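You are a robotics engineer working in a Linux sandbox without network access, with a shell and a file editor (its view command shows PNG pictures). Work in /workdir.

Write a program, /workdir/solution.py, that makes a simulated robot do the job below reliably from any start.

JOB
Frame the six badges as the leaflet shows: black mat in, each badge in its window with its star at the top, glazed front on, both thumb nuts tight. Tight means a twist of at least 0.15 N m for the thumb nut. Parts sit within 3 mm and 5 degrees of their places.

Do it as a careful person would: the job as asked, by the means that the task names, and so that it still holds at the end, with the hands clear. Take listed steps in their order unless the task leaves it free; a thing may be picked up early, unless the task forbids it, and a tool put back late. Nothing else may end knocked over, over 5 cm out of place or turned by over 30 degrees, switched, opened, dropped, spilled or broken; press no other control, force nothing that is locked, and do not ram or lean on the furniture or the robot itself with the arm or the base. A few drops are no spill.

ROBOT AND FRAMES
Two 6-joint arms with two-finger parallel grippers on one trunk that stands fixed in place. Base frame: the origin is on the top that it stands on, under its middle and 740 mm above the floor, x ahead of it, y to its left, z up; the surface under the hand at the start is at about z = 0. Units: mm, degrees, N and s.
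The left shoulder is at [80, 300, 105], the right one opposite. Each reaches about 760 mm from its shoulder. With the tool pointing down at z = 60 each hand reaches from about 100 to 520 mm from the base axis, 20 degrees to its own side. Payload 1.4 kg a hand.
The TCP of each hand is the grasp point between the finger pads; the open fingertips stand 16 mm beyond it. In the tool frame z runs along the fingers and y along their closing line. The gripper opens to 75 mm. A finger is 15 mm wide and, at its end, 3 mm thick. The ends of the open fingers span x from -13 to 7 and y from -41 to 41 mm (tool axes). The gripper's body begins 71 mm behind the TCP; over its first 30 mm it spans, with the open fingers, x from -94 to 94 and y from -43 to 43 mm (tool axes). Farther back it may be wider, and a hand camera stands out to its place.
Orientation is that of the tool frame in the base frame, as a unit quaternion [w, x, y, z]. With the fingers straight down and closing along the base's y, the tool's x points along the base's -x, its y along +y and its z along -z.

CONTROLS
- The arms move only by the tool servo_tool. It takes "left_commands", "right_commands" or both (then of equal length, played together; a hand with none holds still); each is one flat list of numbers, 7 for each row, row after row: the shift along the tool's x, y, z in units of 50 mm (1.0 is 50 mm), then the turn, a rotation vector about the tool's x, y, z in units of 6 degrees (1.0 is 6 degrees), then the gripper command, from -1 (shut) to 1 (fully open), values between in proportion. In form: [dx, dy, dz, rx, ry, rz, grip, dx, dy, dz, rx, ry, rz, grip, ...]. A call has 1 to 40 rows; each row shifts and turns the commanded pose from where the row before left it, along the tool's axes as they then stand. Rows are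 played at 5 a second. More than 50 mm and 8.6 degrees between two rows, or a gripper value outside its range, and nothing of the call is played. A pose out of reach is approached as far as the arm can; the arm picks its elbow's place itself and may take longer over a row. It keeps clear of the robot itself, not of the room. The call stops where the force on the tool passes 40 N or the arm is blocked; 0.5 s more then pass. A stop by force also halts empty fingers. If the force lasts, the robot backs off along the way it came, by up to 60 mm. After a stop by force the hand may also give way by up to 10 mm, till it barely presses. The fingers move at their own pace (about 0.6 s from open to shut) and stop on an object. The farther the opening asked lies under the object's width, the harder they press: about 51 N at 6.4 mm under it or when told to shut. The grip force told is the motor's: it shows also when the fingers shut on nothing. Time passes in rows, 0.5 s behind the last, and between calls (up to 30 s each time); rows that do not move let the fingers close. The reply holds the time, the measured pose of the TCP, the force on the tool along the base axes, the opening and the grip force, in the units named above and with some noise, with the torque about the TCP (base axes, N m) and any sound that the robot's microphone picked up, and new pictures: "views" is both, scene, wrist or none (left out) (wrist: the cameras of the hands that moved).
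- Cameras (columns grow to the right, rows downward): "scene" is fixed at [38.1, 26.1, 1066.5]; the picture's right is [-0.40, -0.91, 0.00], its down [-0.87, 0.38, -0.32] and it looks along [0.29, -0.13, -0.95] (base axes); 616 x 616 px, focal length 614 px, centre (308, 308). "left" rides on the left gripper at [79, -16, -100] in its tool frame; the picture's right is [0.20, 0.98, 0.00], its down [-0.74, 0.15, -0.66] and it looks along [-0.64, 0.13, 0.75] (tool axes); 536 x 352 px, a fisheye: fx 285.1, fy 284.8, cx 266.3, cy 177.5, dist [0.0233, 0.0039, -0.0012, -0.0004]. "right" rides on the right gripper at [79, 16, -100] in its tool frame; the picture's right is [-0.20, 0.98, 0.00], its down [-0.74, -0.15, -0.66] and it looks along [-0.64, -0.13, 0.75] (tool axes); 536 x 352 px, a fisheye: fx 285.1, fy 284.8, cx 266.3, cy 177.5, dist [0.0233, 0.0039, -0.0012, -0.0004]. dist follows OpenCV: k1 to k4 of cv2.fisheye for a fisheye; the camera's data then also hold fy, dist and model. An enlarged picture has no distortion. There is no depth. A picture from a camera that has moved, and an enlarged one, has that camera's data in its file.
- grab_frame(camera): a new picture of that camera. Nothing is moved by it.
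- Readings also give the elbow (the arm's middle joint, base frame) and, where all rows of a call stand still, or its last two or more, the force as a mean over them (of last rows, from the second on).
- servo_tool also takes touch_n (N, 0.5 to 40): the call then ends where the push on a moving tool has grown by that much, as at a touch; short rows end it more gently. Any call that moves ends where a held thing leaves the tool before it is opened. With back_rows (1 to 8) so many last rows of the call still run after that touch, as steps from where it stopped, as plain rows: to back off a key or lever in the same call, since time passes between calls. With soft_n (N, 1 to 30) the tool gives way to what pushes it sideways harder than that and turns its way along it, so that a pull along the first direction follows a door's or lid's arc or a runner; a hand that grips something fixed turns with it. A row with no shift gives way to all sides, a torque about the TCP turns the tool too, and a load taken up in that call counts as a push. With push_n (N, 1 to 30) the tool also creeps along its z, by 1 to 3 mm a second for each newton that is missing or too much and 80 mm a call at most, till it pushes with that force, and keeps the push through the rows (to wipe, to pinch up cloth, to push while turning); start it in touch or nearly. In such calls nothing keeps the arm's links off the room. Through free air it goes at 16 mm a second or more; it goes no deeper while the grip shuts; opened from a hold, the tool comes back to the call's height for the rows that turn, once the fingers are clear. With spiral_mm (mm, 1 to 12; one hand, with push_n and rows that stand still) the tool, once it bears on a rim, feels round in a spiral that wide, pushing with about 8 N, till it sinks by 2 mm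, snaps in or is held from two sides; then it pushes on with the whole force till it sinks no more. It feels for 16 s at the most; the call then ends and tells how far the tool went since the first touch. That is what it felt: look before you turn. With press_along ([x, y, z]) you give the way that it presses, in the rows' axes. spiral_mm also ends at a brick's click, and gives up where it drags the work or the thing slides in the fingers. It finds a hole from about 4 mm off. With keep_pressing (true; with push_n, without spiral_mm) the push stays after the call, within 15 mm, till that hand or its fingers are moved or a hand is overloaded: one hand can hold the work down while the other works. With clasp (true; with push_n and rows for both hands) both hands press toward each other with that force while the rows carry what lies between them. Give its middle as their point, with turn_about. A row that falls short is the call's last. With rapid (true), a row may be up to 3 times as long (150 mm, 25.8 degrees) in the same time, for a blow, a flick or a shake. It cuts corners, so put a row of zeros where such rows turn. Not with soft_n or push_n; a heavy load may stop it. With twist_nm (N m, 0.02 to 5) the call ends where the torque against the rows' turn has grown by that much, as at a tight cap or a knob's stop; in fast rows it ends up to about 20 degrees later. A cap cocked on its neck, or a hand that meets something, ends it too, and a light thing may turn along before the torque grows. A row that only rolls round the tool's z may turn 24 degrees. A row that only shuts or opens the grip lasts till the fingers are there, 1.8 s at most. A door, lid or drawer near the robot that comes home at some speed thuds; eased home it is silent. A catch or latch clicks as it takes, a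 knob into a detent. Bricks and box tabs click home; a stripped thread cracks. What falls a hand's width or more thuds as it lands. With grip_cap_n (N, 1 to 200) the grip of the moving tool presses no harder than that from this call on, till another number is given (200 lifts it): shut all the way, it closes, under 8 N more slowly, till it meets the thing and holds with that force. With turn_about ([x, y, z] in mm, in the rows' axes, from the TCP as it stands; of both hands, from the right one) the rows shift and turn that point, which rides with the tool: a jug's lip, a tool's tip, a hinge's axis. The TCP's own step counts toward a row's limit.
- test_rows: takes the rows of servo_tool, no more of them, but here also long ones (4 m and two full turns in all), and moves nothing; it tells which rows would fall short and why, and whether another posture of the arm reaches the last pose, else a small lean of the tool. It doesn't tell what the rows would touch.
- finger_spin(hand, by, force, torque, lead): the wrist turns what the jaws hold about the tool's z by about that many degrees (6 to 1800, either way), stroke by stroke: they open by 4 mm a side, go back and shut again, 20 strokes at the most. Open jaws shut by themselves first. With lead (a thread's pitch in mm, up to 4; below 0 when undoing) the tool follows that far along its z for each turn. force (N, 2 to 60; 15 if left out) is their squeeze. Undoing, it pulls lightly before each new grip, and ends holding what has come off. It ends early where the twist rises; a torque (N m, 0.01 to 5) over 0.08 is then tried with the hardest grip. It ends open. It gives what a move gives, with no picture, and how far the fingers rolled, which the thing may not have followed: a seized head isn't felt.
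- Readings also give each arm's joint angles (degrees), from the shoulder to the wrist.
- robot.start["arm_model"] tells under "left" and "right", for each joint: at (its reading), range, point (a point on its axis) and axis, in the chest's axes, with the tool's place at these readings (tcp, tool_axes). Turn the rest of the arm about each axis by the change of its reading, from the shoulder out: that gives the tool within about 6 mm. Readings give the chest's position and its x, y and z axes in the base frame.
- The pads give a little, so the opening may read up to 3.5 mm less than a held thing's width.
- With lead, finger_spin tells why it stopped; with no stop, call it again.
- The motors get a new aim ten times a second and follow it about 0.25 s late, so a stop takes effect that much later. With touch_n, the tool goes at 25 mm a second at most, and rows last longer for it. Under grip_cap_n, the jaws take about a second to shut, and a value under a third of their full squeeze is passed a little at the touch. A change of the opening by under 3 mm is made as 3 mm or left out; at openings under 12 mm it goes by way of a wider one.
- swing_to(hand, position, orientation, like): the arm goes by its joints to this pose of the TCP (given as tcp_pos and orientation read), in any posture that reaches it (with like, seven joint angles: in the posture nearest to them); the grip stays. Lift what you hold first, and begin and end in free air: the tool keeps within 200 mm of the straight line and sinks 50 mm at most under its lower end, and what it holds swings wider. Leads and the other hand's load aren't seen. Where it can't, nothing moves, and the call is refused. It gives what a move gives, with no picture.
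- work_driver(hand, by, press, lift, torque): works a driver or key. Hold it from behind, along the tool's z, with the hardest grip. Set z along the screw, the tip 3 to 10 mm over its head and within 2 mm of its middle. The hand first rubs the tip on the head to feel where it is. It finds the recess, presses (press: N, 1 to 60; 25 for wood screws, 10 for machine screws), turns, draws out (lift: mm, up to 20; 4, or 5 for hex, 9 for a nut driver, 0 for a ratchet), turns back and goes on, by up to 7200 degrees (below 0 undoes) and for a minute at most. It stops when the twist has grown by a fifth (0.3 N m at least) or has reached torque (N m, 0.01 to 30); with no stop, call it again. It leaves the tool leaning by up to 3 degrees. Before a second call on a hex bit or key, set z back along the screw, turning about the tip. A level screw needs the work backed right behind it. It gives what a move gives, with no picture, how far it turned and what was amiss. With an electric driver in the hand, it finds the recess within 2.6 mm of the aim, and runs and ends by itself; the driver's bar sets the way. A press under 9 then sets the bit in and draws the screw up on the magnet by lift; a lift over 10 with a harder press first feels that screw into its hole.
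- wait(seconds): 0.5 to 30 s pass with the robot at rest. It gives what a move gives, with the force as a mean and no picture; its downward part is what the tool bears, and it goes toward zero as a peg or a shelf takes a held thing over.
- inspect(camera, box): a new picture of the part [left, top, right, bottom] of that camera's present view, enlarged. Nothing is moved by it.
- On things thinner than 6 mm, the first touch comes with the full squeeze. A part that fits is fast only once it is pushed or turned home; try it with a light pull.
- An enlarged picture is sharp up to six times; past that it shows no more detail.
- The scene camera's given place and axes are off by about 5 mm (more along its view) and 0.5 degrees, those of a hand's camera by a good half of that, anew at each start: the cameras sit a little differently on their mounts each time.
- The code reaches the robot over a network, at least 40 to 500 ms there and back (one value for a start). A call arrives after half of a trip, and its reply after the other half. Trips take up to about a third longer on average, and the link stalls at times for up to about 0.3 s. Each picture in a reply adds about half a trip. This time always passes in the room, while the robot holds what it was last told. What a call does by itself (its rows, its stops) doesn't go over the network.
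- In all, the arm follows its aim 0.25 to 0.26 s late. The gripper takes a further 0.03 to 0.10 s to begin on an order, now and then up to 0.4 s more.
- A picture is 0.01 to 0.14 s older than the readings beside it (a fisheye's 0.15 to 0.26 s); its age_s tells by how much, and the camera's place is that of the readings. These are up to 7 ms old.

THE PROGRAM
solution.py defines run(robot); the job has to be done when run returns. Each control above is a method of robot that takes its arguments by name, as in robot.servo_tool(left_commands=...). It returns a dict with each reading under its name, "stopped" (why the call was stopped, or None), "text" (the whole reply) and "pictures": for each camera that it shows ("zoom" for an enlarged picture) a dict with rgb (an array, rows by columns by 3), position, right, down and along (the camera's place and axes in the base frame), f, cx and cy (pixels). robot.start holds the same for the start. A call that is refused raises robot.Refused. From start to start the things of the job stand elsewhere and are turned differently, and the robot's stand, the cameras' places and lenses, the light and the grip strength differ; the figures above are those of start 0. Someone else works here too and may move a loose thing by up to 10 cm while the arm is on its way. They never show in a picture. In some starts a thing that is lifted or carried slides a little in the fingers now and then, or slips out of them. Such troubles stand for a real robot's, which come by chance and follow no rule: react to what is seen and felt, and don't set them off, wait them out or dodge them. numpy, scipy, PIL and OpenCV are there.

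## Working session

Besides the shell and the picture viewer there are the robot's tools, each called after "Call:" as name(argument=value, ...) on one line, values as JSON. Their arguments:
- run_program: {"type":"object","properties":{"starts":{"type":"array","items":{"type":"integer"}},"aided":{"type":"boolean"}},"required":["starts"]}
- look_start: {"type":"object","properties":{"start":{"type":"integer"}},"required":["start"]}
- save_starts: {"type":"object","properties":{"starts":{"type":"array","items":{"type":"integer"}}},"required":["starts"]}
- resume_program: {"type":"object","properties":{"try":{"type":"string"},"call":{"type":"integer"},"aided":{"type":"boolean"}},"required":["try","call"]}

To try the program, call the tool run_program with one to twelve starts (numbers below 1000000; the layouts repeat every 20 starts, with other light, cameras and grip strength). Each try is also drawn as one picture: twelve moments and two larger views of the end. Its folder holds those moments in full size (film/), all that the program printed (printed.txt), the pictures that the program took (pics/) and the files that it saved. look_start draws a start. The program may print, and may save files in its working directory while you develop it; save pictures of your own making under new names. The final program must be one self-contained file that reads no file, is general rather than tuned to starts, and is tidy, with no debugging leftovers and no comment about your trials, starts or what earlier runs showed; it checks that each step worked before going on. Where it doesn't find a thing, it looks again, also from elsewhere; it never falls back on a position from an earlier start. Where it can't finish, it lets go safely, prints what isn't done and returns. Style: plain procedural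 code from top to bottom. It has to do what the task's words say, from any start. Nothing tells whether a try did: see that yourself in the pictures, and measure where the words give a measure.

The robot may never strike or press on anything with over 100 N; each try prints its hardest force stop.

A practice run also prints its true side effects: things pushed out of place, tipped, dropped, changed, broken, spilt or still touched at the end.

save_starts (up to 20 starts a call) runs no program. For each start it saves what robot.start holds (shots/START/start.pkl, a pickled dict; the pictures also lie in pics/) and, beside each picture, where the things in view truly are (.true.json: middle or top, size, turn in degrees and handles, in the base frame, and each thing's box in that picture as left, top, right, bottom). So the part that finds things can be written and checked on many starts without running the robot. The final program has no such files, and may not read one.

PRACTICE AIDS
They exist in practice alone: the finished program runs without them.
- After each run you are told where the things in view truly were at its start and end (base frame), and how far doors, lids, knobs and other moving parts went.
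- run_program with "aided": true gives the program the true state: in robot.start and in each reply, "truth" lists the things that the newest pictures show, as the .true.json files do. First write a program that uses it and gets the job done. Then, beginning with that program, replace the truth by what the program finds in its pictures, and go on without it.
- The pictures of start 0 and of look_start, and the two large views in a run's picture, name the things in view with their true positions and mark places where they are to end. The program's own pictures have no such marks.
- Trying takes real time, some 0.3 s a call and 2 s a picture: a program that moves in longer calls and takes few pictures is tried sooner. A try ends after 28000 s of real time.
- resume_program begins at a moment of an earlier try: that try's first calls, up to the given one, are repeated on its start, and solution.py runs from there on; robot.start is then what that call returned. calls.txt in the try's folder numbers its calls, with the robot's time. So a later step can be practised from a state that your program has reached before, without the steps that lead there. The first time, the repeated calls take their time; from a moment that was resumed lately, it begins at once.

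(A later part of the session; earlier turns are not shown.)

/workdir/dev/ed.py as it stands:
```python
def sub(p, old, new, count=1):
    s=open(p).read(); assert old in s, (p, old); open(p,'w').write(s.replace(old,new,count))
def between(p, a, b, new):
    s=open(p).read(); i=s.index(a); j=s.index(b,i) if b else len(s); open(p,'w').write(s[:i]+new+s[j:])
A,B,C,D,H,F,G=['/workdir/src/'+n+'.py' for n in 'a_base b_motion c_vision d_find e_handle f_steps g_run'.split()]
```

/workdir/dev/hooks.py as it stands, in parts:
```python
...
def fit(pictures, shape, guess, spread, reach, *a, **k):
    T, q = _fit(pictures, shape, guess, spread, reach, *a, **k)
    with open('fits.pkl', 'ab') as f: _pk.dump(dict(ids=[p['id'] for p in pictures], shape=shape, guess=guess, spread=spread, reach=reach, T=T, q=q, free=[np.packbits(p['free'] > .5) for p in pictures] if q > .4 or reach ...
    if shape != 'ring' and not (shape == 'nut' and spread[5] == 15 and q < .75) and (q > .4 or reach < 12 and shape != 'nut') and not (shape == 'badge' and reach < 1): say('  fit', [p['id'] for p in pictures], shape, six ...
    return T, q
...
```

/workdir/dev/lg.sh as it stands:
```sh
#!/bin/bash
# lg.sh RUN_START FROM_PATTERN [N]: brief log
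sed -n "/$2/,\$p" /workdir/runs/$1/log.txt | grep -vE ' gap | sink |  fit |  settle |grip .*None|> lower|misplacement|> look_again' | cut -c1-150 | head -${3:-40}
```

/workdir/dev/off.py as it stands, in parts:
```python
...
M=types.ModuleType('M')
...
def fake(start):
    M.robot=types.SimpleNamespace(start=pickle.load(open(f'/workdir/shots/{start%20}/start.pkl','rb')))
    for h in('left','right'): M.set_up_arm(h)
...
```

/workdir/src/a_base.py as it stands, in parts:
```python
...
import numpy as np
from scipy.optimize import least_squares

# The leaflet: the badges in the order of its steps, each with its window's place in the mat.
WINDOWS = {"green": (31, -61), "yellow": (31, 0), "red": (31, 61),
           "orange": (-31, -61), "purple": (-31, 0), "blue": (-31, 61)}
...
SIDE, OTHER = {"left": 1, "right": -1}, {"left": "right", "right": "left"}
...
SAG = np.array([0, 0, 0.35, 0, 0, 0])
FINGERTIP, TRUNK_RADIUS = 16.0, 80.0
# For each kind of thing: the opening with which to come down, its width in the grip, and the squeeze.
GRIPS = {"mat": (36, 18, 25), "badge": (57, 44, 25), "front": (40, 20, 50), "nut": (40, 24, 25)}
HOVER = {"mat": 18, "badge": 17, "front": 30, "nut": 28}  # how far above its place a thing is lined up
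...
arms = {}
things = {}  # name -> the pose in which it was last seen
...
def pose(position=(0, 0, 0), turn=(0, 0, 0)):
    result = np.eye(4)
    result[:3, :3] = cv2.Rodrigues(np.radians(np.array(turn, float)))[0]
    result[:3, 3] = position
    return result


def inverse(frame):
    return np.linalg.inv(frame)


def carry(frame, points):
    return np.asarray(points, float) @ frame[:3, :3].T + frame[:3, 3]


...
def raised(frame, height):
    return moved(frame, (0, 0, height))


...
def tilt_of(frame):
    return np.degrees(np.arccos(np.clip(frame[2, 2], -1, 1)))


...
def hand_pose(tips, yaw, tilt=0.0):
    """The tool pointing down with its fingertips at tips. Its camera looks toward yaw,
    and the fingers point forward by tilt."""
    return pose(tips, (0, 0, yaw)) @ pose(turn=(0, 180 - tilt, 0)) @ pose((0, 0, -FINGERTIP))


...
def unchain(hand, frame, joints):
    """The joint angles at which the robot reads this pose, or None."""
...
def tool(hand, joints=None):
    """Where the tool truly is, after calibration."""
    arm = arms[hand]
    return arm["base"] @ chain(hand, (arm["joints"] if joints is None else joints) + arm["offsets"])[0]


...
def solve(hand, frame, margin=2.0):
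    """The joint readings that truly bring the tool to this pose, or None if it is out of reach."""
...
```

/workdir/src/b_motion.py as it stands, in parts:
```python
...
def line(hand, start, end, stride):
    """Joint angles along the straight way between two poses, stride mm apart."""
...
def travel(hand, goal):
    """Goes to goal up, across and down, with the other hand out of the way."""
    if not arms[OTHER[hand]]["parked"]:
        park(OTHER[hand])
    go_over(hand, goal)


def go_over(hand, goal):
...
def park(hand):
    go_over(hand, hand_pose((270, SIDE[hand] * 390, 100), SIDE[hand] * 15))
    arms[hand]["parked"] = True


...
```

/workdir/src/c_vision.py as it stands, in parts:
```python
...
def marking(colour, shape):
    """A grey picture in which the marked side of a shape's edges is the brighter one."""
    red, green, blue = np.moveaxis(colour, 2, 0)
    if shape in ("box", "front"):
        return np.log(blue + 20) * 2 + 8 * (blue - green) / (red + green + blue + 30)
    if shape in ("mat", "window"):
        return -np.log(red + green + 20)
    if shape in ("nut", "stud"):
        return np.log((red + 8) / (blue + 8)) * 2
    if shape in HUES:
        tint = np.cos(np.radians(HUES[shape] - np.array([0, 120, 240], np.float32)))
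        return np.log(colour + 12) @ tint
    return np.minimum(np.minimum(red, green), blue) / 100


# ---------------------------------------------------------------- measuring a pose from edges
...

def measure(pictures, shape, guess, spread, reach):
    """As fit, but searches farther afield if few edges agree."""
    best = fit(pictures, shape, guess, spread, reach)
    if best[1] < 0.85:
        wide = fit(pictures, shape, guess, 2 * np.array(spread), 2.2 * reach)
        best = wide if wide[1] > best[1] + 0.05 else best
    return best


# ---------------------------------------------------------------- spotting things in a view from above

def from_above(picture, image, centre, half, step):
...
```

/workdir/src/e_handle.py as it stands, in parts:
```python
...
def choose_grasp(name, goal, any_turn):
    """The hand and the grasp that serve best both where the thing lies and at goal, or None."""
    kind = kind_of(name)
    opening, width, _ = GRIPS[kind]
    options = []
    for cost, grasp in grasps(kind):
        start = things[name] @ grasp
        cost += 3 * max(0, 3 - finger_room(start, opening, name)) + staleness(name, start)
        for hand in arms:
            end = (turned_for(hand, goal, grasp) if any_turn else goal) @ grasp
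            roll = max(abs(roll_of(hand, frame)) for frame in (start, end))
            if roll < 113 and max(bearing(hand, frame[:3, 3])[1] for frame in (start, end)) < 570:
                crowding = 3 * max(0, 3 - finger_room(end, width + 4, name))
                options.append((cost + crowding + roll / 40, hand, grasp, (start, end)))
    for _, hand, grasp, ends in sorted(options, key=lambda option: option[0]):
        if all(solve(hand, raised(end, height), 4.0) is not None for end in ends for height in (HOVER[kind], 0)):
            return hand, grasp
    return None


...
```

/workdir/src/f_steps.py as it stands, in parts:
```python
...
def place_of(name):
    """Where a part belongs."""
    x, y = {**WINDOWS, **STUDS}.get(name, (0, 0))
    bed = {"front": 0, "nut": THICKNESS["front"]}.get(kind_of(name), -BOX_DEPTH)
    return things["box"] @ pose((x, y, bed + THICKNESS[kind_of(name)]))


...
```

```bash
cd /workdir; dev/lg.sh 028_start75 'STEP put_mat' 70; grep -n "settle" runs/028_start75/log.txt | tail -20 | cut -c1-190
```

```text
[ 96  201s] STEP put_mat True
[ 96  201s] == checkpoint put_mat real 361
[ 96  201s] > put_badge green
[ 96  201s] > search green
[ 98  207s]   spot 29 green True [ 268.48 -130.95   24.18   -0.     -0.01   20.63]
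[101  213s]   spot 30 green True [ 266.23 -125.77   23.4     0.1     0.19   18.37]
[101  213s]   choose_grasp green [372.8    5.22  25.24   0.07  -0.49  -2.32] False -> right [  -0.     -0.     10.3   155.88   90.   -150.  ]
[101  213s] > pick_up right green [  -0.     -0.     10.3   155.88   90.   -150.  ]
[104  218s]   spot 31 green True [ 265.94 -124.39   21.4    -0.09   -0.01   18.31]
[121  251s] STEP green True
[121  251s] == checkpoint green real 436
[121  251s] > put_badge yellow
[121  251s]   choose_grasp yellow [373.23  64.23  19.93   0.07  -0.49  -2.32] False -> right [   0.     -0.     10.3    46.59 -173.87  -75.  ]
[121  251s] > pick_up right yellow [   0.     -0.     10.3    46.59 -173.87  -75.  ]
[124  257s]   spot 35 yellow True [ 329.64 -273.98   21.47   -1.34   -0.07  -51.85]
[134  279s] XX put_badge the yellow has shifted in the hand
[134  279s] == checkpoint mishap2 real 478
[135  281s] > set_down right [ 328.21 -272.77   21.85   -1.49    0.01  -51.83]
[143  304s] > find_box_again False
[146  312s]   spot 38 box True [341.24  65.56  27.48   0.19   0.34  -2.79]
[146  312s] > put_badge yellow
[146  312s]   choose_grasp yellow [372.17  64.07  22.29   0.19   0.34  -2.79] False -> right [ -0.     0.    10.3  173.87 -46.59 165.  ]
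[146  312s] > pick_up right yellow [ -0.     0.    10.3  173.87 -46.59 165.  ]
[150  321s]   spot 39 yellow True [ 329.23 -274.55   20.85   -1.19   -0.05  -51.97]
[173  369s] == checkpoint mishap3 real 622
[174  371s] > find_box_again False
[177  375s]   spot 44 box True [339.14  64.29  26.78   0.09   0.41  -2.76]
[177  375s] > put_badge yellow
[177  375s]   choose_grasp yellow [370.07  62.81  21.55   0.09   0.41  -2.76] False -> left [ -0.     0.    10.3  155.88 -90.   150.  ]
[177  375s] > pick_up left yellow [ -0.     0.    10.3  155.88 -90.   150.  ]
[180  378s]   spot 45 yellow True [364.98  62.97  23.64  -1.7    5.01  -4.02]
[183  381s]   choose_grasp yellow [370.07  62.81  21.55   0.09   0.41  -2.76] False -> left [ -0.    0.   10.3 180.   -0.  180. ]
[183  381s] > pick_up left yellow [ -0.    0.   10.3 180.   -0.  180. ]
[186  384s]   spot 47 yellow True [364.78  62.97  23.42  -1.65   5.06  -4.08]
[189  386s]   choose_grasp yellow [370.07  62.81  21.55   0.09   0.41  -2.76] False -> left [  -0.     0.    10.3    0.  -180.    90. ]
[189  386s] > pick_up left yellow [  -0.     0.    10.3    0.  -180.    90. ]
[192  389s]   spot 49 yellow True [364.59  63.11  23.44  -1.59   5.11  -4.14]
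[195  391s]   choose_grasp yellow [370.07  62.81  21.55   0.09   0.41  -2.76] False -> left [  -0.     -0.     10.3   155.88   90.   -150.  ]
[195  391s] > pick_up left yellow [  -0.     -0.     10.3   155.88   90.   -150.  ]
[198  394s]   spot 51 yellow True [364.96  62.67  23.41  -1.72   5.05  -4.07]
[201  397s]   choose_grasp yellow [370.07  62.81  21.55   0.09   0.41  -2.76] False -> left [  0.     0.    10.3   90.   155.88  60.  ]
[201  397s] > pick_up left yellow [  0.     0.    10.3   90.   155.88  60.  ]
[204  400s]   spot 53 yellow True [365.07  62.63  23.11  -1.7    5.1   -4.04]
[207  402s]   choose_grasp yellow [370.07  62.81  21.55   0.09   0.41  -2.76] False -> right [  0.    -0.    10.3  155.88 -90.   -30.  ]
[207  402s] > pick_up right yellow [  0.    -0.    10.3  155.88 -90.   -30.  ]
[211  410s]   spot 55 yellow True [368.96  65.44  24.53  -1.5    4.92  -3.37]
[214  415s]   choose_grasp yellow [370.07  62.81  21.55   0.09   0.41  -2.76] False -> left [ -0.     0.    10.3  155.88 -90.   150.  ]
[214  415s] > pick_up left yellow [ -0.     0.    10.3  155.88 -90.   150.  ]
[218  420s]   spot 57 yellow False 
[218  420s] > search yellow
[221  424s]   spot 58 yellow False 
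[223  428s]   spot 59 yellow False 
[224  428s]   spot 60 yellow False 
[225  428s]   spot 61 yellow False 
[228  437s]   spot 62 yellow False 
[230  439s]   spot 63 yellow False 
[232  440s]   spot 64 yellow False 
[234  442s]   spot 65 yellow False 
[236  444s]   spot 66 yellow False 
[238  446s]   spot 67 yellow False 
[240  448s]   spot 68 yellow False 
[242  451s]   spot 69 yellow False 
[244  453s]   spot 70 yellow False 
[247  457s]   spot 71 yellow True [357.16  61.71  23.01  -0.8    8.41 -15.25]
[247  457s]   choose_grasp yellow [370.07  62.81  21.55   0.09   0.41  -2.76] False -> left [  -0.39    0.39   10.45  127.26 -127.26  135.  ]
[247  457s] > pick_up left yellow [  -0.39    0.39   10.45  127.26 -127.26  135.  ]
[250  460s]   spot 72 yellow False 
[250  460s] > search yellow
[253  464s]   spot 73 yellow False 
[255  467s]   spot 74 yellow False 
78:[ 82  179s]   settle right [338.26  60.15  52.91  -4.71 179.3  -88.49] 1.0 2 -> [-0.26  0.78 -0.95  0.11 -0.12  0.15]
83:[ 87  188s]   settle right [340.67  65.38  52.32   9.19 179.64 -92.93] 2.0 3 94 -> [-0.19  0.13 -2.85 -0.5   0.33  0.04]
86:[ 89  191s]   settle right [343.44  66.13  44.86   7.01 179.43 -92.24] 2.0 3 94 -> [-0.13 -0.05  2.14  0.08 -0.3  -0.41]
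89:[ 91  194s]   settle right [342.97  65.96  42.59   6.12 179.64 -91.95] 0.8 6 94 -> [ 0.23  0.09  1.97  0.26 -0.1   0.25]
107:[105  222s]   settle right [ 265.93 -124.38   42.44  119.67  134.37 -131.69] 1.0 2 -> [-0.25  0.89 -1.52  0.17  0.36  0.1 ]
112:[111  234s]   settle right [ 374.14    5.96   50.19  159.43   82.83 -152.54] 2.0 3 22 -> [-1.61  0.03  1.77  0.18  0.22 -0.01]
115:[117  247s]   settle right [ 372.4     4.29   35.79  159.78   82.29 -152.75] 0.7 6 22 -> [-0.02  0.48 -0.01  0.06  0.15  0.04]
128:[126  263s]   settle right [ 329.63 -273.74   42.99  107.46  143.32 -126.87] 1.0 2 -> [ 0.28 -0.04 -1.53 -0.29  0.33 -0.07]
133:[133  279s]   settle right [373.5   62.57  45.2  -38.33 175.24 -77.66] 2.0 3 22 -> [ 0.94  1.28 -0.89  0.22 -0.1   0.09]
139:[139  298s]   settle right [ 327.18 -273.89   42.15  108.18  142.58 -127.19] 2.0 3 22 -> [-0.43  0.58 -1.52  0.21  0.11  0.09]
153:[151  325s]   settle right [ 329.22 -274.34   42.31   70.23 -165.27  113.03] 1.0 2 -> [-0.54 -0.5   0.9  -0.15  0.16  0.21]
155:[154  330s]   settle right [ 327.61 -273.67   42.28   70.5  -165.19  113.11] 1.0 2 -> [-0.34 -0.34 -0.65  0.06 -0.17 -0.03]
160:[162  349s]   settle right [371.29  64.38  47.64 171.32 -54.59 162.33] 2.0 3 22 -> [-4.1  -3.67 -3.7  -1.04  1.18 -0.08]
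163:[169  364s]   settle right [371.69  64.88  37.43 171.31 -54.83 162.25] 0.7 6 22 -> [ 4.29  3.23 -1.72  0.84 -0.72  0.11]
178:[182  381s]   settle left [365.88  63.27  46.61 145.69 -98.23 145.95] 1.0 2 -> [  56.17 -135.37  -69.63   -1.48    5.21  -15.57]
184:[188  386s]   settle left [365.69  63.26  46.4  177.39 -12.5  175.92] 1.0 2 -> [  55.71 -134.86  -70.24   -0.27    5.92   14.36]
190:[194  391s]   settle left [ 365.51   63.39   46.43  -12.23 -174.57   86.03] 1.0 2 -> [  55.25 -134.22  -70.51   -3.56    3.15  -75.52]
196:[200  397s]   settle left [ 365.86   62.98   46.39 -160.96  -78.64 -153.95] 1.0 2 -> [  55.32 -134.01  -70.68    0.98    6.47   44.46]
202:[206  402s]   settle left [ 365.99   62.93   46.1   -98.47 -146.59   56.17] 1.0 2 -> [  55.57 -133.85  -71.34   -4.72    1.53 -105.27]
208:[213  415s]   settle right [369.85  65.71  47.46 147.   -96.74 -33.41] 1.0 2 -> [10.44  6.82  3.34 -0.76 -3.15 52.11]
```

```bash
cd /workdir; sed -n 329,365p runs/028_start72/log.txt | cut -c1-170; echo; sed -n 479,520p runs/028_start83/log.txt | cut -c1-170
```

```text
[322  761s] TRUTH glazed front [338.0, 62.0, 57.0] yaw -90.0 tilt 16
[322  761s] > find_box_again False
[323  763s]   gap left 75 -> 75.2 0.1
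[325  767s]   fit [75] box [338.59  56.81  31.94  -0.58   1.18  -0.96] d [-1.93  0.51  5.82 -0.57  1.18  1.05] q 0.66
[325  767s]   fit [75] box [338.72  58.43  33.34  -0.67   2.2   -1.01] d [-1.8   2.13  7.22 -0.65  2.21  1.  ] q 0.59
[325  767s]   fit [75] box [367.09 -24.56  27.4    0.45   1.71 -90.91] d [-0.43  6.14 13.29  0.43  1.71 -0.9 ] q 0.48
[325  767s]   spot 75 box False 
[325  767s] > put_front
[325  767s]   misplacement front -> [ 0.08  3.91 -8.49 -0.3  -0.15 -0.34]
[326  770s]   gap left 75 -> 75.2 0.0
[328  774s]   fit [76] front [340.09  51.62  36.76   0.28   2.17  -0.74] d [-1.46  0.4  -4.35 -0.02  2.02  0.14] q 0.40
[328  774s]   fit [76] front [340.47  51.66  37.08   0.21   3.08  -0.76] d [-1.09  0.44 -4.03 -0.09  2.93  0.13] q 0.42
[328  774s]   choose_grasp front [341.56  51.22  41.11   0.31   0.15  -0.88] False -> right [-75.  -0.   7.   0. 180. -90.]
[328  774s] > pick_up right front [-75.  -0.   7.   0. 180. -90.]
[329  776s]   gap right 40 -> 40.0 0.1
[332  787s]   fit [77] front [343.16  77.27  28.23  -0.58   1.45  -0.6 ] d [ 3.48 21.09 -4.41 -0.56  1.45  1.41] q 0.53
[332  787s]   fit [77] front [343.61  85.58  26.88  -0.68   0.77  -0.64] d [ 3.93 29.41 -5.76 -0.67  0.78  1.37] q 0.49
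[332  787s]   fit [77] front [344.26  52.73  24.77  -0.95  -0.46  -0.84] d [ 1.58 -0.44  4.13 -0.95 -0.45  1.15] q 0.89
[332  787s]   spot 77 front False 
[332  787s] > search front
[335  798s]   fit [78] front [337.06  56.46  33.55  -0.69   2.23  -1.28] d [ 1.38  1.29  0.91 -0.76  2.21 -3.27] q 0.60
[335  798s]   fit [78] front [336.71  56.24  37.93  -0.53   4.99  -1.32] d [ 1.03  1.07  5.29 -0.68  4.97 -3.29] q 0.60
[335  798s]   fit [78] front [367.88  97.46  30.16  -0.11   2.43 -91.23] d [-0.79  3.28  9.52 -0.14  2.43 -1.23] q 0.42
[335  798s]   fit [78] front [363.97 -32.44  24.8    0.16  -1.09 -91.24] d [-1.71  5.38  4.16  0.18 -1.09 -1.25] q 0.42
[335  798s]   fit [78] front [363.92 -32.63  24.65   0.11  -1.2  -91.25] d [-1.75  5.2   4.01  0.13 -1.2  -1.25] q 0.42
[335  798s]   spot 78 front False 
[337  804s]   spot 79 front False 
[338  804s]   fit [80] front [325.81  57.41  72.25   0.    -3.24   0.02] d [-9.71  0.11 38.25  0.06 -3.24 -1.98] q 0.49
[338  804s]   fit [80] front [327.41  55.77  72.18   3.85  -9.65   0.96] d [-8.11 -1.53 38.18  3.93 -9.61 -0.73] q 0.91
[338  804s]   spot 80 front True [327.41  55.77  72.18   3.85  -9.65   0.96]
[340  813s]   fit [81] front [333.74  53.27  63.15  -0.48 -15.3   -1.3 ] d [ -2.67   6.5   -9.03  -0.04 -15.31  -3.29] q 1.00
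[340  813s]   spot 81 front True [333.74  53.27  63.15  -0.48 -15.3   -1.3 ]
[340  813s]   choose_grasp front [341.56  51.22  41.11   0.31   0.15  -0.88] False -> left [ -75.    0.    7.    0. -180.   90.]
[340  813s] > pick_up left front [ -75.    0.    7.    0. -180.   90.]
[341  817s]   gap left 40 -> 40.0 0.1
[343  821s]   fit [82] front [323.84  51.32  84.6    0.17  -2.43  -1.26] d [-7.9   3.05 10.48  0.24 -2.42 -3.26] q 0.48
[343  821s]   spot 82 front False 

[427 1050s] TRUTH glazed front [366.0, 227.0, 51.0] yaw -90.0 tilt 10
[427 1050s] > find_box_again False
[428 1052s]   gap left 75 -> 75.0 0.0
[430 1056s]   fit [100] box [343.22 162.04  26.5   -0.16   0.42  -2.61] d [ 1.5  -1.08 -0.17 -0.16  0.42 -0.61] q 0.86
[430 1056s]   fit [100] box [343.22 162.04  26.49  -0.16   0.42  -2.61] d [-1.5  -1.08 11.83 -0.16  0.42 -0.61] q 0.84
[430 1056s]   fit [100] box [343.22 162.05  26.49  -0.16   0.43  -2.61] d [-1.49 -1.07 11.83 -0.16  0.43 -0.61] q 0.89
[430 1056s]   spot 100 box False 
[430 1056s] > put_front
[430 1056s]   misplacement front -> [24.07 66.49 -7.   -0.1  -0.39 -0.37]
[430 1056s]   choose_grasp front [342.82 161.09  41.67   0.12   0.38  -2.6 ] False -> left [ -75.    0.    7.    0. -180.   90.]
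[430 1056s] > pick_up left front [ -75.    0.    7.    0. -180.   90.]
[431 1062s]   gap left 40 -> 39.7 0.0
[433 1066s]   fit [101] front [386.6  214.11  18.26   0.08  -0.03  -1.85] d [  6.77 -13.32  -4.36   0.08  -0.03   0.15] q 0.47
[433 1066s]   spot 101 front False 
[433 1066s] > search front
[434 1069s]   gap left 75 -> 74.6 0.0
[436 1073s]   fit [102] front [340.15 190.05  37.68  -0.81   0.9  -92.43] d [ 3.32  2.62  3.06 -0.83  0.89 -2.43] q 0.49
[436 1073s]   fit [102] front [341.86 189.33  41.52  -1.05   3.42 -92.21] d [ 5.03  1.9   6.9  -1.11  3.4  -2.25] q 0.51
[436 1073s]   fit [102] front [342.57 162.02  26.57   0.15   0.19  -2.54] d [-0.26 -1.41  3.95  0.15  0.19 -0.54] q 0.88
[436 1073s]   spot 102 front False 
[438 1078s]   spot 103 front False 
[439 1078s]   fit [104] front [343.89 174.58  25.64   0.32  -0.06   0.52] d [ 4.17  7.46 -8.36  0.32 -0.07  2.52] q 0.92
[439 1078s]   fit [104] front [344.04 174.75  25.32   0.34  -0.09   0.53] d [ 1.32 -1.36  3.32  0.35 -0.08 -1.47] q 0.91
[439 1078s]   spot 104 front False 
[440 1078s]   spot 105 front False 
[442 1087s]   spot 106 front False 
[444 1091s]   spot 107 front False 
[446 1096s]   spot 108 front False 
[448 1102s]   fit [109] front [369.67 189.59  40.2    0.96  -0.73  87.31] d [-0.05  3.48  6.2   0.95 -0.74  1.3 ] q 0.49
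[448 1102s]   fit [109] front [369.59 189.67  40.39   1.11  -0.65  87.34] d [-0.13  3.55  6.39  1.1  -0.67  1.34] q 0.49
[448 1102s]   spot 109 front False 
[450 1106s]   fit [110] front [367.68 232.53  40.94   0.52   0.92  -4.71] d [-3.04  1.41  6.94  0.5   0.93 -2.71] q 0.40
[450 1106s]   fit [110] front [367.8  232.79  40.58   0.14   0.99  -4.68] d [-11.92  -1.33  18.58   0.11   0.99  -2.68] q 0.40
[450 1106s]   spot 110 front False 
[452 1112s]   spot 111 front False 
[454 1117s]   spot 112 front False 
[456 1122s]   spot 113 front False 
[458 1127s]   spot 114 front False 
[460 1133s]   fit [115] front [341.36 159.48  26.47  -0.12   0.49  -2.9 ] d [ 1.64  1.37 -7.53 -0.12  0.49 -0.9 ] q 0.89
[460 1133s]   fit [115] front [341.36 159.49  26.45  -0.12   0.49  -2.9 ] d [-1.35  1.37  4.45 -0.12  0.49 -0.9 ] q 0.89
[460 1133s]   spot 115 front False 
[462 1138s]   fit [116] front [351.12 190.58  26.78  -0.22   1.92 -91.57] d [ 1.4   2.46  4.78 -0.25  1.91 -1.58] q 0.46
```

```bash
cd /workdir/dev; python3 - <<'E'
from ed import *
sub(C,'''        return np.log(colour + 12) @ tint
''','''        return np.log(colour + 12) @ tint
    if shape == "badge":
        return 1.3 * (colour.min(2) + 5) / (colour.max(2) + 25)
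''')
sub(C,"    return np.minimum(np.minimum(red, green), blue) / 100\n","    return colour.min(2) / 100\n")
between(C,'def measure(','# ---------------------------------------------------------------- spotting','''def measure(pictures, shape, guess, spread, reach):
    """As fit, but if few edges agree it also searches farther afield, and closer by."""
    best = fit(pictures, shape, guess, spread, reach)
    for doubt, scale in ((2, 2.2), (1, 0.4)):
        if best[1] < 0.85:
            other = fit(pictures, shape, guess, doubt * np.array(spread), scale * reach)
            best = other if other[1] > best[1] + 0.05 else best
    return best


''')
E
cat > t27.py <<'E'
from off import *
import itertools
fake(0)
print(arms['left']['range'].T, arms['right']['range'].T)
states=[pickle.load(open(f,'rb'))['arms'] for f in sorted(glob.glob('/workdir/runs/028_start*/state_get_ready.pkl'))+sorted(glob.glob('/workdir/runs/026_start*/state_get_ready.pkl'))]
print(np.array([a[h]['offsets'] for a in states for h in a]).std(0), np.abs(np.array([a[h]['offsets'] for a in states for h in a])).max(0))
def margin(hand,T):
    q=solve(hand,T,-20)
    if q is None: return -30,None
    lo,hi=arms[hand]['range'].T
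    return min((q-lo).min(),(hi-q).min()),q
grasp=hand_pose((0,0,-6),0)
res=[]
for x,y,z,tilt,swing in itertools.product((200,230,260,290,320),(0,20,-20),(150,200,250,300),(90,),(0,)):
  for spin in (90,-90):
   for groll in (0,):
    ms=[];qs=[]
    for giver in ('left',):
        taker=OTHER[giver]
        meeting=hand_pose((x,y*SIDE[giver],z),-90*SIDE[giver],tilt)@pose((0,0,20))
        g=meeting@pose((0,0,-20))
        m,q=margin(giver,g); ms.append(m); qs.append(q)
        m,q=margin(giver,g@pose((0,0,-50))); ms.append(m)
        fr=meeting@pose(turn=(0,0,spin))
        for d in (50,0):
            m,q=margin(taker,fr@pose((0,0,d))@grasp); ms.append(m)
        qs.append(q)
    res.append((min(ms),x,y,z,spin,np.round(ms),qs))
res.sort(key=lambda r:-r[0])
for r in res[:14]+[r for r in res if r[1:4]==(290,20,200)]: print(round(r[0],1),*r[1:6],*[None if q is None else q.round() for q in r[6]])
E
python3 t27.py
```

```text
[[-148.  -88.    2.  -88.    2. -118.]
 [ 173.  118.  175.   88.  178.  118.]] [[-148.  -88.    2.  -88.    2. -118.]
 [ 173.  118.  175.   88.  178.  118.]]
[2.42 0.49 1.   1.91 1.3  2.65] [5.21 1.83 3.25 4.36 2.74 5.25]
25.4 200 -20 300 -90 [42. 30. 25. 27.] [ 45. -34. 133.  -9.  45.  -0.] [ 46. -51. 148.  -7.  46. -90.]
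23.8 200 0 300 -90 [38. 24. 26. 28.] [ 40. -38. 135.  -7.  40.  -0.] [ 51. -47. 147. -10.  51. -90.]
19.7 230 0 300 -90 [33. 20. 27. 28.] [ 35. -32. 132. -10.  35.  -0.] [ 44. -41. 146. -15.  44. -90.]
19.5 230 -20 300 -90 [37. 25. 20. 28.] [ 39. -29. 131. -12.  39.  -0.] [ 38. -45. 147. -12.  38. -90.]
18.8 200 0 250 90 [29. 24. 19. 25.] [ 40. -38. 146. -18.  40.  -0.] [ 33. -24. 150. -36.  33.  90.]
18.8 200 0 300 90 [38. 24. 19. 28.] [ 40. -38. 135.  -7.  40.  -0.] [ 33. -28. 140. -22.  33.  90.]
16.8 200 20 250 90 [28. 17. 23. 27.] [ 35. -42. 147. -16.  35.  -0.] [ 37. -21. 148. -38.  37.  90.]
16.8 200 20 300 90 [33. 17. 24. 28.] [ 35. -41. 136.  -5.  35.  -0.] [ 37. -25. 139. -24.  37.  90.]
16.8 200 20 300 -90 [33. 17. 26. 28.] [ 35. -41. 136.  -5.  35.  -0.] [ 56. -42. 146. -14.  56. -90.]
16.7 260 0 300 -90 [28. 17. 22. 28.] [ 30. -26. 129. -14.  30.  -0.] [ 38. -34. 143. -19.  38. -90.]
16.7 260 0 250 -90 [28. 17. 18. 21.] [ 30. -24. 140. -26.  30.  -0.] [ 38. -31. 154. -32.  38. -90.]
16.1 230 0 300 90 [33. 20. 16. 27.] [ 35. -32. 132. -10.  35.  -0.] [ 29. -21. 137. -25.  29.  90.]
16.1 230 0 200 90 [22. 18. 16. 22.] [ 35. -27. 153. -36.  35.  -0.] [ 29.  -8. 153. -55.  29.  90.]
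16.1 230 0 250 90 [32. 20. 16. 27.] [ 35. -31. 143. -22.  35.  -0.] [ 29. -17. 146. -39.  29.  90.]
9.7 290 20 200 90 [21. 10. 16. 25.] [ 23. -15. 146. -41.  23.  -0.] [ 27.   5. 140. -55.  27.  90.]
9.7 290 20 200 -90 [21. 10. 14. 19.] [ 23. -15. 146. -41.  23.  -0.] [ 37. -12. 156. -54.  37. -90.]
```

```bash
cd /workdir/dev; cat >> t27.py <<'E'
print()
for x,z in ((230,200),(240,220),(250,220),(290,200)):
 for giver in ('left','right'):
  for spin in (90,-90):
    taker=OTHER[giver]
    meeting=hand_pose((x,0,z),-90*SIDE[giver],90)@pose((0,0,20))
    fr=meeting@pose(turn=(0,0,spin))
    T=fr@grasp
    ms=[]
    for st in states:
        arms.update(st)
        ms.append([margin(giver,meeting@pose((0,0,-20)))[0],margin(giver,meeting@pose((0,0,-70)))[0],margin(taker,fr@pose((0,0,50))@grasp)[0],margin(taker,T)[0]])
    print(x,z,giver,spin,'cam',carry(T,(79,0,-100)).round(),'giver cam',carry(meeting@pose((0,0,-20)),(79,0,-100)).round(),np.min(ms,0).round())
E
python3 t27.py | tail -16; grep -n "hand_over" -A22 ../runs/028_start78/log.txt | cut -c1-170 | head -40
```

```text
230 200 left 90 cam [ 151. -114.  200.] giver cam [230. 116. 121.] [20. 10.  6. 17.]
230 200 left -90 cam [ 309. -114.  200.] giver cam [230. 116. 121.] [20. 10.  4.  8.]
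230 200 right 90 cam [309. 114. 200.] giver cam [ 230. -116.  121.] [20.  7.  4.  7.]
230 200 right -90 cam [151. 114. 200.] giver cam [ 230. -116.  121.] [20.  7.  8. 18.]
240 220 left 90 cam [ 161. -114.  220.] giver cam [240. 116. 141.] [22.  9.  5. 16.]
240 220 left -90 cam [ 319. -114.  220.] giver cam [240. 116. 141.] [22.  9.  9. 13.]
240 220 right 90 cam [319. 114. 220.] giver cam [ 240. -116.  141.] [19.  6.  9. 12.]
240 220 right -90 cam [161. 114. 220.] giver cam [ 240. -116.  141.] [19.  6.  7. 19.]
250 220 left 90 cam [ 171. -114.  220.] giver cam [250. 116. 141.] [21.  9.  5. 15.]
250 220 left -90 cam [ 329. -114.  220.] giver cam [250. 116. 141.] [21.  9.  9. 14.]
250 220 right 90 cam [329. 114. 220.] giver cam [ 250. -116.  141.] [18.  6. 10. 13.]
250 220 right -90 cam [171. 114. 220.] giver cam [ 250. -116.  141.] [18.  6.  7. 18.]
290 200 left 90 cam [ 211. -114.  200.] giver cam [290. 116. 121.] [18.  7.  4. 13.]
290 200 left -90 cam [ 369. -114.  200.] giver cam [290. 116. 121.] [18.  7.  7. 16.]
290 200 right 90 cam [369. 114. 200.] giver cam [ 290. -116.  121.] [15.  5. 10. 14.]
290 200 right -90 cam [211. 114. 200.] giver cam [ 290. -116.  121.] [15.  5.  6. 15.]
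155:[159  403s] > hand_over left
156-[161  412s]   gap right 57 -> 56.7 0.0
157-[163  418s]   spot 50 green True [ -1.17  -7.4   -9.13  -4.78 -10.28  44.85]
158-[166  427s]   settle right [288.83  -6.87 192.6  -90.     0.   180.  ] 1.0 3 -> [-0.53 -0.7   0.26 -0.06  0.01 -0.1 ]
159-[167  427s]   spot 51 green True [  0.63   0.22   0.49  -4.95 -10.81  44.98]
160-[170  436s]   settle right [289.46   0.64 192.81 -90.     0.   180.  ] 1.0 3 -> [-0.17 -0.11  0.92  0.02 -0.41  0.14]
161-[172  441s]   gap right 0 -> 42.7 21.2
162-[173  442s]   gap left 56.4 -> 56.4 0.0
163:[173  442s] XX hand_over the left hand cannot reach [294.  37. 199.]
164-[173  442s] == checkpoint mishap3 real 650
165-[174  444s] > set_down right [183.5   0.    8.    0.    0.    0. ]
166-[174  444s] XX set_down the left hand cannot reach [293.  32. 199.]
167-[174  444s] == checkpoint mishap4 real 653
168-[175  446s] > set_down right [183.5   0.    8.    0.    0.    0. ]
169-[175  446s] XX set_down the left hand cannot reach [293.  32. 199.]
170-[175  446s] == checkpoint mishap5 real 658
171-[176  449s] > set_down right [183.5   0.    8.    0.    0.    0. ]
172-[176  449s] XX set_down the left hand cannot reach [293.  32. 199.]
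173-[176  449s] == checkpoint mishap6 real 662
174-[177  451s] > set_down right [183.5   0.    8.    0.    0.    0. ]
175-[177  451s] XX set_down the left hand cannot reach [293.  32. 199.]
176-[177  451s] == checkpoint mishap7 real 666
177-[178  453s] > set_down right [183.5   0.    8.    0.    0.    0. ]
178-[178  453s] XX set_down the left hand cannot reach [293.  32. 200.]
179-[178  453s] == checkpoint mishap8 real 670
180-[179  455s] > set_down right [183.5   0.    8.    0.    0.    0. ]
181-[179  455s] XX set_down the left hand cannot reach [293.  32. 200.]
182-[179  455s] STEP green False
183-[179  455s] == checkpoint green real 674
184-[179  455s] == checkpoint mishap9 real 674
185-[180  457s] > set_down right [183.5   0.    8.    0.    0.    0. ]
```

```bash
cd /workdir/dev; python3 - <<'E'
from ed import *
between(A,'    joints = unchain(hand, frame, guess)\n','def solve_leaning','''    low, high = arm["range"].T + [[margin], [-margin]]
    for start in (guess, arm["joints"]) if swing ** 2 > 45 ** 2 else (guess,):
        joints = unchain(hand, frame, start)
        if joints is not None and np.all((joints - arm["offsets"] > low) & (joints - arm["offsets"] < high)):
            return joints - arm["offsets"] if joints[2] - arm["offsets"][2] > 25 else None
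    return None


''')
E
cat > t28.py <<'E'
from off import *
import copy
fake(0)
states=[pickle.load(open(f,'rb')) for f in sorted(glob.glob('/workdir/runs/028_start*/state_get_ready.pkl'))+sorted(glob.glob('/workdir/runs/026_start*/state_get_ready.pkl'))]
def follow(hand,path,**k):
    q=np.vstack([arms[hand]['joints']]+list(path)); lo,hi=arms[hand]['range'].T
    log['jump']=max(log.get('jump',0),np.abs(np.diff(q,axis=0)).max()); log['margin']=min(log.get('margin',99),(q-lo).min(),(hi-q).min()); log['j5']=min(log.get('j5',99),q[:,4].min())
    arms[hand]['joints']=path[-1]; arms[hand]['parked']=False; return {'stopped':None,'text':''}
M.follow=follow
rng=np.random.default_rng(0)
def trial(st,giver,x,y,z,spinsign,back):
    arms.update(copy.deepcopy(st['arms'])); things.clear(); things.update(st['things']); taker=OTHER[giver]
    for h in arms: M.park(h)
    arms[giver]['joints']=solve(giver,hand_pose((300,SIDE[giver]*150,30),-30*SIDE[giver]))
    in_hand=pose((0,0,20),(rng.uniform(-4,4),rng.uniform(-20,20),0))
    grasp=hand_pose((0,0,-6),0)
    meeting=hand_pose((x,y*SIDE[giver],z),-90*SIDE[giver],90)@pose((0,0,20))
    log['at']='travel'; travel(giver,meeting@inverse(in_hand))
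    frame=meeting@pose(rng.uniform(-10,10,3),(0,0,90*spinsign(giver)))
    log['at']='taker'; go_over(taker,frame@pose((0,0,50))@grasp)
    log['at']='in'; follow(taker,line(taker,tool(taker),frame@grasp,2))
    log['at']='back'; follow(giver,line(giver,tool(giver),tool(giver)@pose((0,0,-back)),6))
    log['at']='park'; M.park(giver)
    log['at']='down'; go_over(taker,hand_pose((150,0,30),-90*SIDE[taker]))
for x,y,z,sp,back in ((290,20,200,lambda g:1,50),(250,0,220,lambda g:-SIDE[g],36),(250,-10,220,lambda g:-SIDE[g],36),(250,0,250,lambda g:-SIDE[g],36),(240,0,200,lambda g:SIDE[g],36)):
    fails=[];L=[]
    for st in states:
        for giver in SIDE:
            log={}
            try: trial(st,giver,x,y,z,sp,back); L.append([log['jump'],log['margin'],log['j5']])
            except RuntimeError as e: fails.append(log['at'])
    L=np.array(L); print(x,y,z,back,'fails',fails,'jump',np.percentile(L[:,0],(50,100)),'j5',np.percentile(L[:,2],(0,10,50)))
E
python3 t28.py
```

```text
290 20 200 50 fails ['back', 'travel', 'travel', 'travel', 'travel', 'back', 'travel', 'travel', 'travel', 'travel', 'travel', 'travel', 'travel', 'travel', 'travel', 'travel', 'travel'] jump [17.34 20.55] j5 [ 4.19  6.62 13.07]
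250 0 220 36 fails ['travel', 'back', 'travel', 'travel', 'travel', 'travel', 'travel', 'back', 'travel', 'travel', 'back', 'travel', 'travel', 'back', 'back', 'travel'] jump [18.56 20.55] j5 [ 8.66 12.11 19.44]
250 -10 220 36 fails ['travel', 'travel', 'back', 'travel', 'back', 'back'] jump [18.56 20.55] j5 [ 5.1  11.4  19.87]
250 0 250 36 fails ['travel', 'travel', 'back', 'back', 'travel', 'travel', 'travel', 'travel', 'travel'] jump [18.46 20.55] j5 [11.78 14.39 19.08]
240 0 200 36 fails ['back', 'travel', 'travel', 'travel', 'travel', 'travel', 'travel', 'back', 'travel', 'travel', 'travel'] jump [17.99 20.55] j5 [ 7.44  9.38 15.15]
```

```bash
cd /workdir/dev; python3 - <<'E'
s=open('t28.py').read()
s=s.replace('''    meeting=hand_pose((x,y*SIDE[giver],z),-90*SIDE[giver],90)@pose((0,0,20))
''','''    def leeway(meeting):
        r=99
        for hand,frame in ((giver,meeting@inverse(in_hand)@pose((0,0,-back))),(taker,meeting@pose((0,0,50),(0,0,90*spinsign(giver)))@grasp)):
            q=solve(hand,frame); r=min(r,0 if q is None else np.abs(arms[hand]['range']-q[:,None]).min())
        return r
    meeting=max((hand_pose((x,yy,z),-90*SIDE[giver],t)@pose((0,0,20)) for yy in (-25,0,25) for t in range(70,111,10)),key=leeway)
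    log['lee']=leeway(meeting)
''').replace("L.append([log['jump'],log['margin'],log['j5']])","L.append([log['jump'],log['lee'],log['j5']])").replace("'j5',np","'lee',np.percentile(L[:,1],(0,10,50)),'j5',np")
s=s.replace("((290,20,200,lambda g:1,50),(250,0,220,lambda g:-SIDE[g],36),(250,-10,220,lambda g:-SIDE[g],36),(250,0,250,lambda g:-SIDE[g],36),(240,0,200,lambda g:SIDE[g],36))","((290,0,200,lambda g:1,36),(250,0,220,lambda g:-SIDE[g],36),(270,0,220,lambda g:-SIDE[g],36),(250,0,250,lambda g:-SIDE[g],36),(240,0,200,lambda g:SIDE[g],36))")
open('t29.py','w').write(s)
E
python3 t29.py
```

```text
290 0 200 36 fails ['taker', 'taker', 'taker', 'taker', 'taker', 'taker', 'taker', 'taker', 'taker', 'taker', 'taker', 'taker'] jump [18.4  20.55] lee [ 8.02 11.19 14.27] j5 [ 9.01 13.06 16.58]
250 0 220 36 fails ['taker', 'taker', 'taker', 'taker', 'taker', 'taker', 'taker'] jump [18.46 20.55] lee [ 3.6   8.69 13.44] j5 [ 5.28 14.32 18.78]
270 0 220 36 fails ['taker', 'taker', 'taker', 'taker', 'taker', 'taker', 'taker'] jump [18.46 20.55] lee [ 4.07 10.65 14.44] j5 [ 7.54 16.11 18.26]
250 0 250 36 fails [] jump [18.34 20.55] lee [ 6.75  9.77 17.27] j5 [11.78 15.46 20.37]
240 0 200 36 fails ['taker', 'taker', 'taker', 'taker', 'taker', 'taker', 'taker', 'taker', 'taker', 'taker', 'taker'] jump [17.34 20.55] lee [ 4.76 12.09 16.25] j5 [ 8.6  14.71 18.7 ]
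```

```bash
cd /workdir/dev; python3 - <<'E'
from ed import *
sub(A,"from scipy.optimize import least_squares\n","from scipy.optimize import least_squares\nfrom scipy.spatial.transform import Rotation\n")
between(A,'    low, high = arm["range"].T + [[margin]','def solve_leaning','''    joints = unchain(hand, frame, guess)
    if joints is None:
        return None
    joints = joints - arm["offsets"]
    low, high = arm["range"].T
    return joints if np.all((joints > low + margin) & (joints < high - margin)) and joints[2] > 25 else None


def leeway(hand, frame):
    """How far the joints stay from their ends in this pose. An elbow near its full stretch counts as such."""
    joints = solve(hand, frame)
    return 0 if joints is None else min(np.abs(arms[hand]["range"].T - joints).min(), joints[2] - STRETCHED)


''')
sub(A,"FINGERTIP, TRUNK_RADIUS = 16.0, 80.0\n","FINGERTIP, TRUNK_RADIUS = 16.0, 80.0\nSTRETCHED = 38.0  # with the elbow straighter than this, the hand cannot be placed exactly\n")
sub(H,"if all(solve(hand, raised(end, height), 4.0) is not None for end in ends for height in (HOVER[kind], 0)):","if all(leeway(hand, raised(end, height)) > 4 for end in ends for height in (HOVER[kind], 0)):")
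E
cat > t30.py <<'E'
from off import *
import copy
fake(0)
states=[(f,pickle.load(open(f,'rb'))) for f in sorted(glob.glob('/workdir/runs/028_start*/state_get_ready.pkl'))+sorted(glob.glob('/workdir/runs/026_start*/state_get_ready.pkl'))]
rel=dict(blue=(3,-192),orange=(3,-262),yellow=(3,-332),green=(-67,-192),red=(-67,-262),purple=(-67,-332))
for S in (21,34,38):
    M.STRETCHED=S; rng=np.random.default_rng(0); tot=0
    for f,st in states:
        arms.update(copy.deepcopy(st['arms'])); things.clear(); things.update(st['things']); b=things['box'][:3,3]
        things['mat']=pose(b*(1,1,0)+(117,-262,22),(0,0,rng.uniform(-5,5))); things['front']=pose(b*(1,1,0)+(97,258,34),(0,0,rng.uniform(-5,5)))
        for n,(x,y) in rel.items(): things[n]=pose(b*(1,1,0)+(x,y,24),(0,0,rng.uniform(-180,180)))
        things['nut']=pose(b*(1,1,0)+(-50,215,23))
        out=[]
        for n in ['mat',*WINDOWS,'front','left nut','right nut']:
            c=choose_grasp(n if 'nut' not in n else 'nut',place_of(n),'nut' in n)
            out.append('--' if c is None else c[0][0]+'%d'%round(180-tilt_of(c[1])))
            if c is None: tot+=1
            if 'nut' not in n: things[n]=place_of(n)
        if S!=34: print(S,f.split('/')[3],b[:2].round(),*out)
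    print(S,'relays',tot)
E
python3 t30.py
```

```text
21 028_start72 [342.  51.] r4 r0 r0 -- r0 r0 r10 l0 l0 --
21 028_start73 [288.  59.] r0 l0 r0 r0 r0 r0 r0 l0 l0 --
21 028_start74 [338.  51.] r0 l0 r0 -- r0 r0 r0 l0 l0 --
21 028_start75 [343.  66.] r0 r0 r0 -- r0 r0 r0 l0 l0 --
21 028_start76 [336.  66.] r2 l0 r0 -- r0 r0 r0 l0 l0 --
21 028_start77 [333.  56.] r0 l0 r0 r14 r0 r0 r0 l0 l0 --
21 028_start78 [337.  73.] r2 r0 r0 -- r0 r0 r0 l0 l0 --
21 028_start79 [339.  53.] r2 r0 r0 -- r0 r0 r0 l0 l0 --
21 028_start80 [338.  22.] r0 r0 r0 r0 r0 r0 r0 l0 l0 --
21 028_start81 [291.  13.] r0 r0 r0 r0 r0 r0 r0 l0 l0 --
21 028_start83 [342. 161.] r8 l0 -- l0 r0 -- l0 l0 l0 l0
21 028_start87 [297.  65.] r0 r0 r0 r0 r0 r0 r0 l0 l0 --
21 026_start40 [340.  20.] r0 r0 r0 r0 r0 r0 r0 l0 l0 --
21 026_start41 [288.  -9.] r0 r0 r0 r0 r0 r0 r0 l0 l0 --
21 026_start42 [346.  52.] r0 r0 r0 -- r0 r0 r0 l0 l0 --
21 026_start43 [339. 165.] r6 l0 -- l0 r0 -- l0 l0 l0 l0
21 026_start44 [338.  58.] r0 r0 r0 -- r0 r0 r0 l0 l0 --
21 026_start45 [340. 156.] r10 l0 -- l0 r0 l14 l0 l0 l0 l0
21 026_start46 [335.   1.] r0 r0 r0 r0 r0 r0 r0 l0 l0 --
21 026_start47 [296.  68.] r0 r0 r0 r0 r0 r0 r0 l0 l0 --
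21 026_start49 [333. 171.] r10 l0 -- l0 r0 -- l0 -- l0 l0
21 026_start51 [294.  65.] r0 r0 r0 r0 r0 r0 r0 l0 l0 --
21 026_start52 [340.  47.] r4 r0 r0 -- r0 r0 -- l0 l0 --
21 026_start53 [283.  61.] r0 r0 r0 r0 r0 r0 r0 l0 l0 --
21 relays 38
34 relays 40
38 028_start72 [342.  51.] r4 r0 r0 -- r0 r0 r14 l0 l0 --
38 028_start73 [288.  59.] r0 l0 r0 r0 r0 r0 r0 l0 l0 --
38 028_start74 [338.  51.] r2 l0 r0 -- r0 r0 r0 l0 l0 --
38 028_start75 [343.  66.] r0 r0 r0 -- r0 r0 r0 l0 l0 --
38 028_start76 [336.  66.] r2 l0 r0 -- r0 r0 r0 l0 l0 --
38 028_start77 [333.  56.] r0 r0 r0 -- r0 r0 r0 l0 l0 --
38 028_start78 [337.  73.] r2 r0 r0 -- r0 r0 r0 l0 l0 --
38 028_start79 [339.  53.] r2 r0 r0 -- r0 r0 r0 l0 l0 --
38 028_start80 [338.  22.] r0 r0 r0 r0 r0 r0 r0 l0 l0 --
38 028_start81 [291.  13.] r0 r0 r0 r0 r0 r0 r0 l0 l0 --
38 028_start83 [342. 161.] r10 l0 -- l0 r0 -- l0 l0 l0 l0
38 028_start87 [297.  65.] r0 r0 r0 r14 r0 r0 r0 l0 l0 --
38 026_start40 [340.  20.] r0 r0 r0 r0 r0 r0 r0 l0 l0 --
38 026_start41 [288.  -9.] r0 r0 r0 r0 r0 r0 r0 l0 l0 --
38 026_start42 [346.  52.] r2 r0 r0 -- r0 r0 r0 l0 l0 --
38 026_start43 [339. 165.] r10 l0 -- l0 r0 -- l0 l0 l0 l0
38 026_start44 [338.  58.] r2 r0 r0 -- r0 r0 r0 l0 l0 --
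38 026_start45 [340. 156.] r12 l0 -- l0 r0 -- l0 l0 l0 l0
38 026_start46 [335.   1.] r0 r0 r0 r0 r0 r0 r0 l0 l0 --
38 026_start47 [296.  68.] r0 r0 r0 r0 r0 r0 r0 l0 l0 --
38 026_start49 [333. 171.] r14 l0 -- l0 r0 -- l0 -- l0 l0
38 026_start51 [294.  65.] r0 r0 r0 -- r0 r0 r0 l0 l0 --
38 026_start52 [340.  47.] r4 r0 r0 -- r0 r0 -- l0 l0 --
38 026_start53 [283.  61.] r0 r0 r0 r0 r0 r0 r0 l0 l0 --
38 relays 41
```

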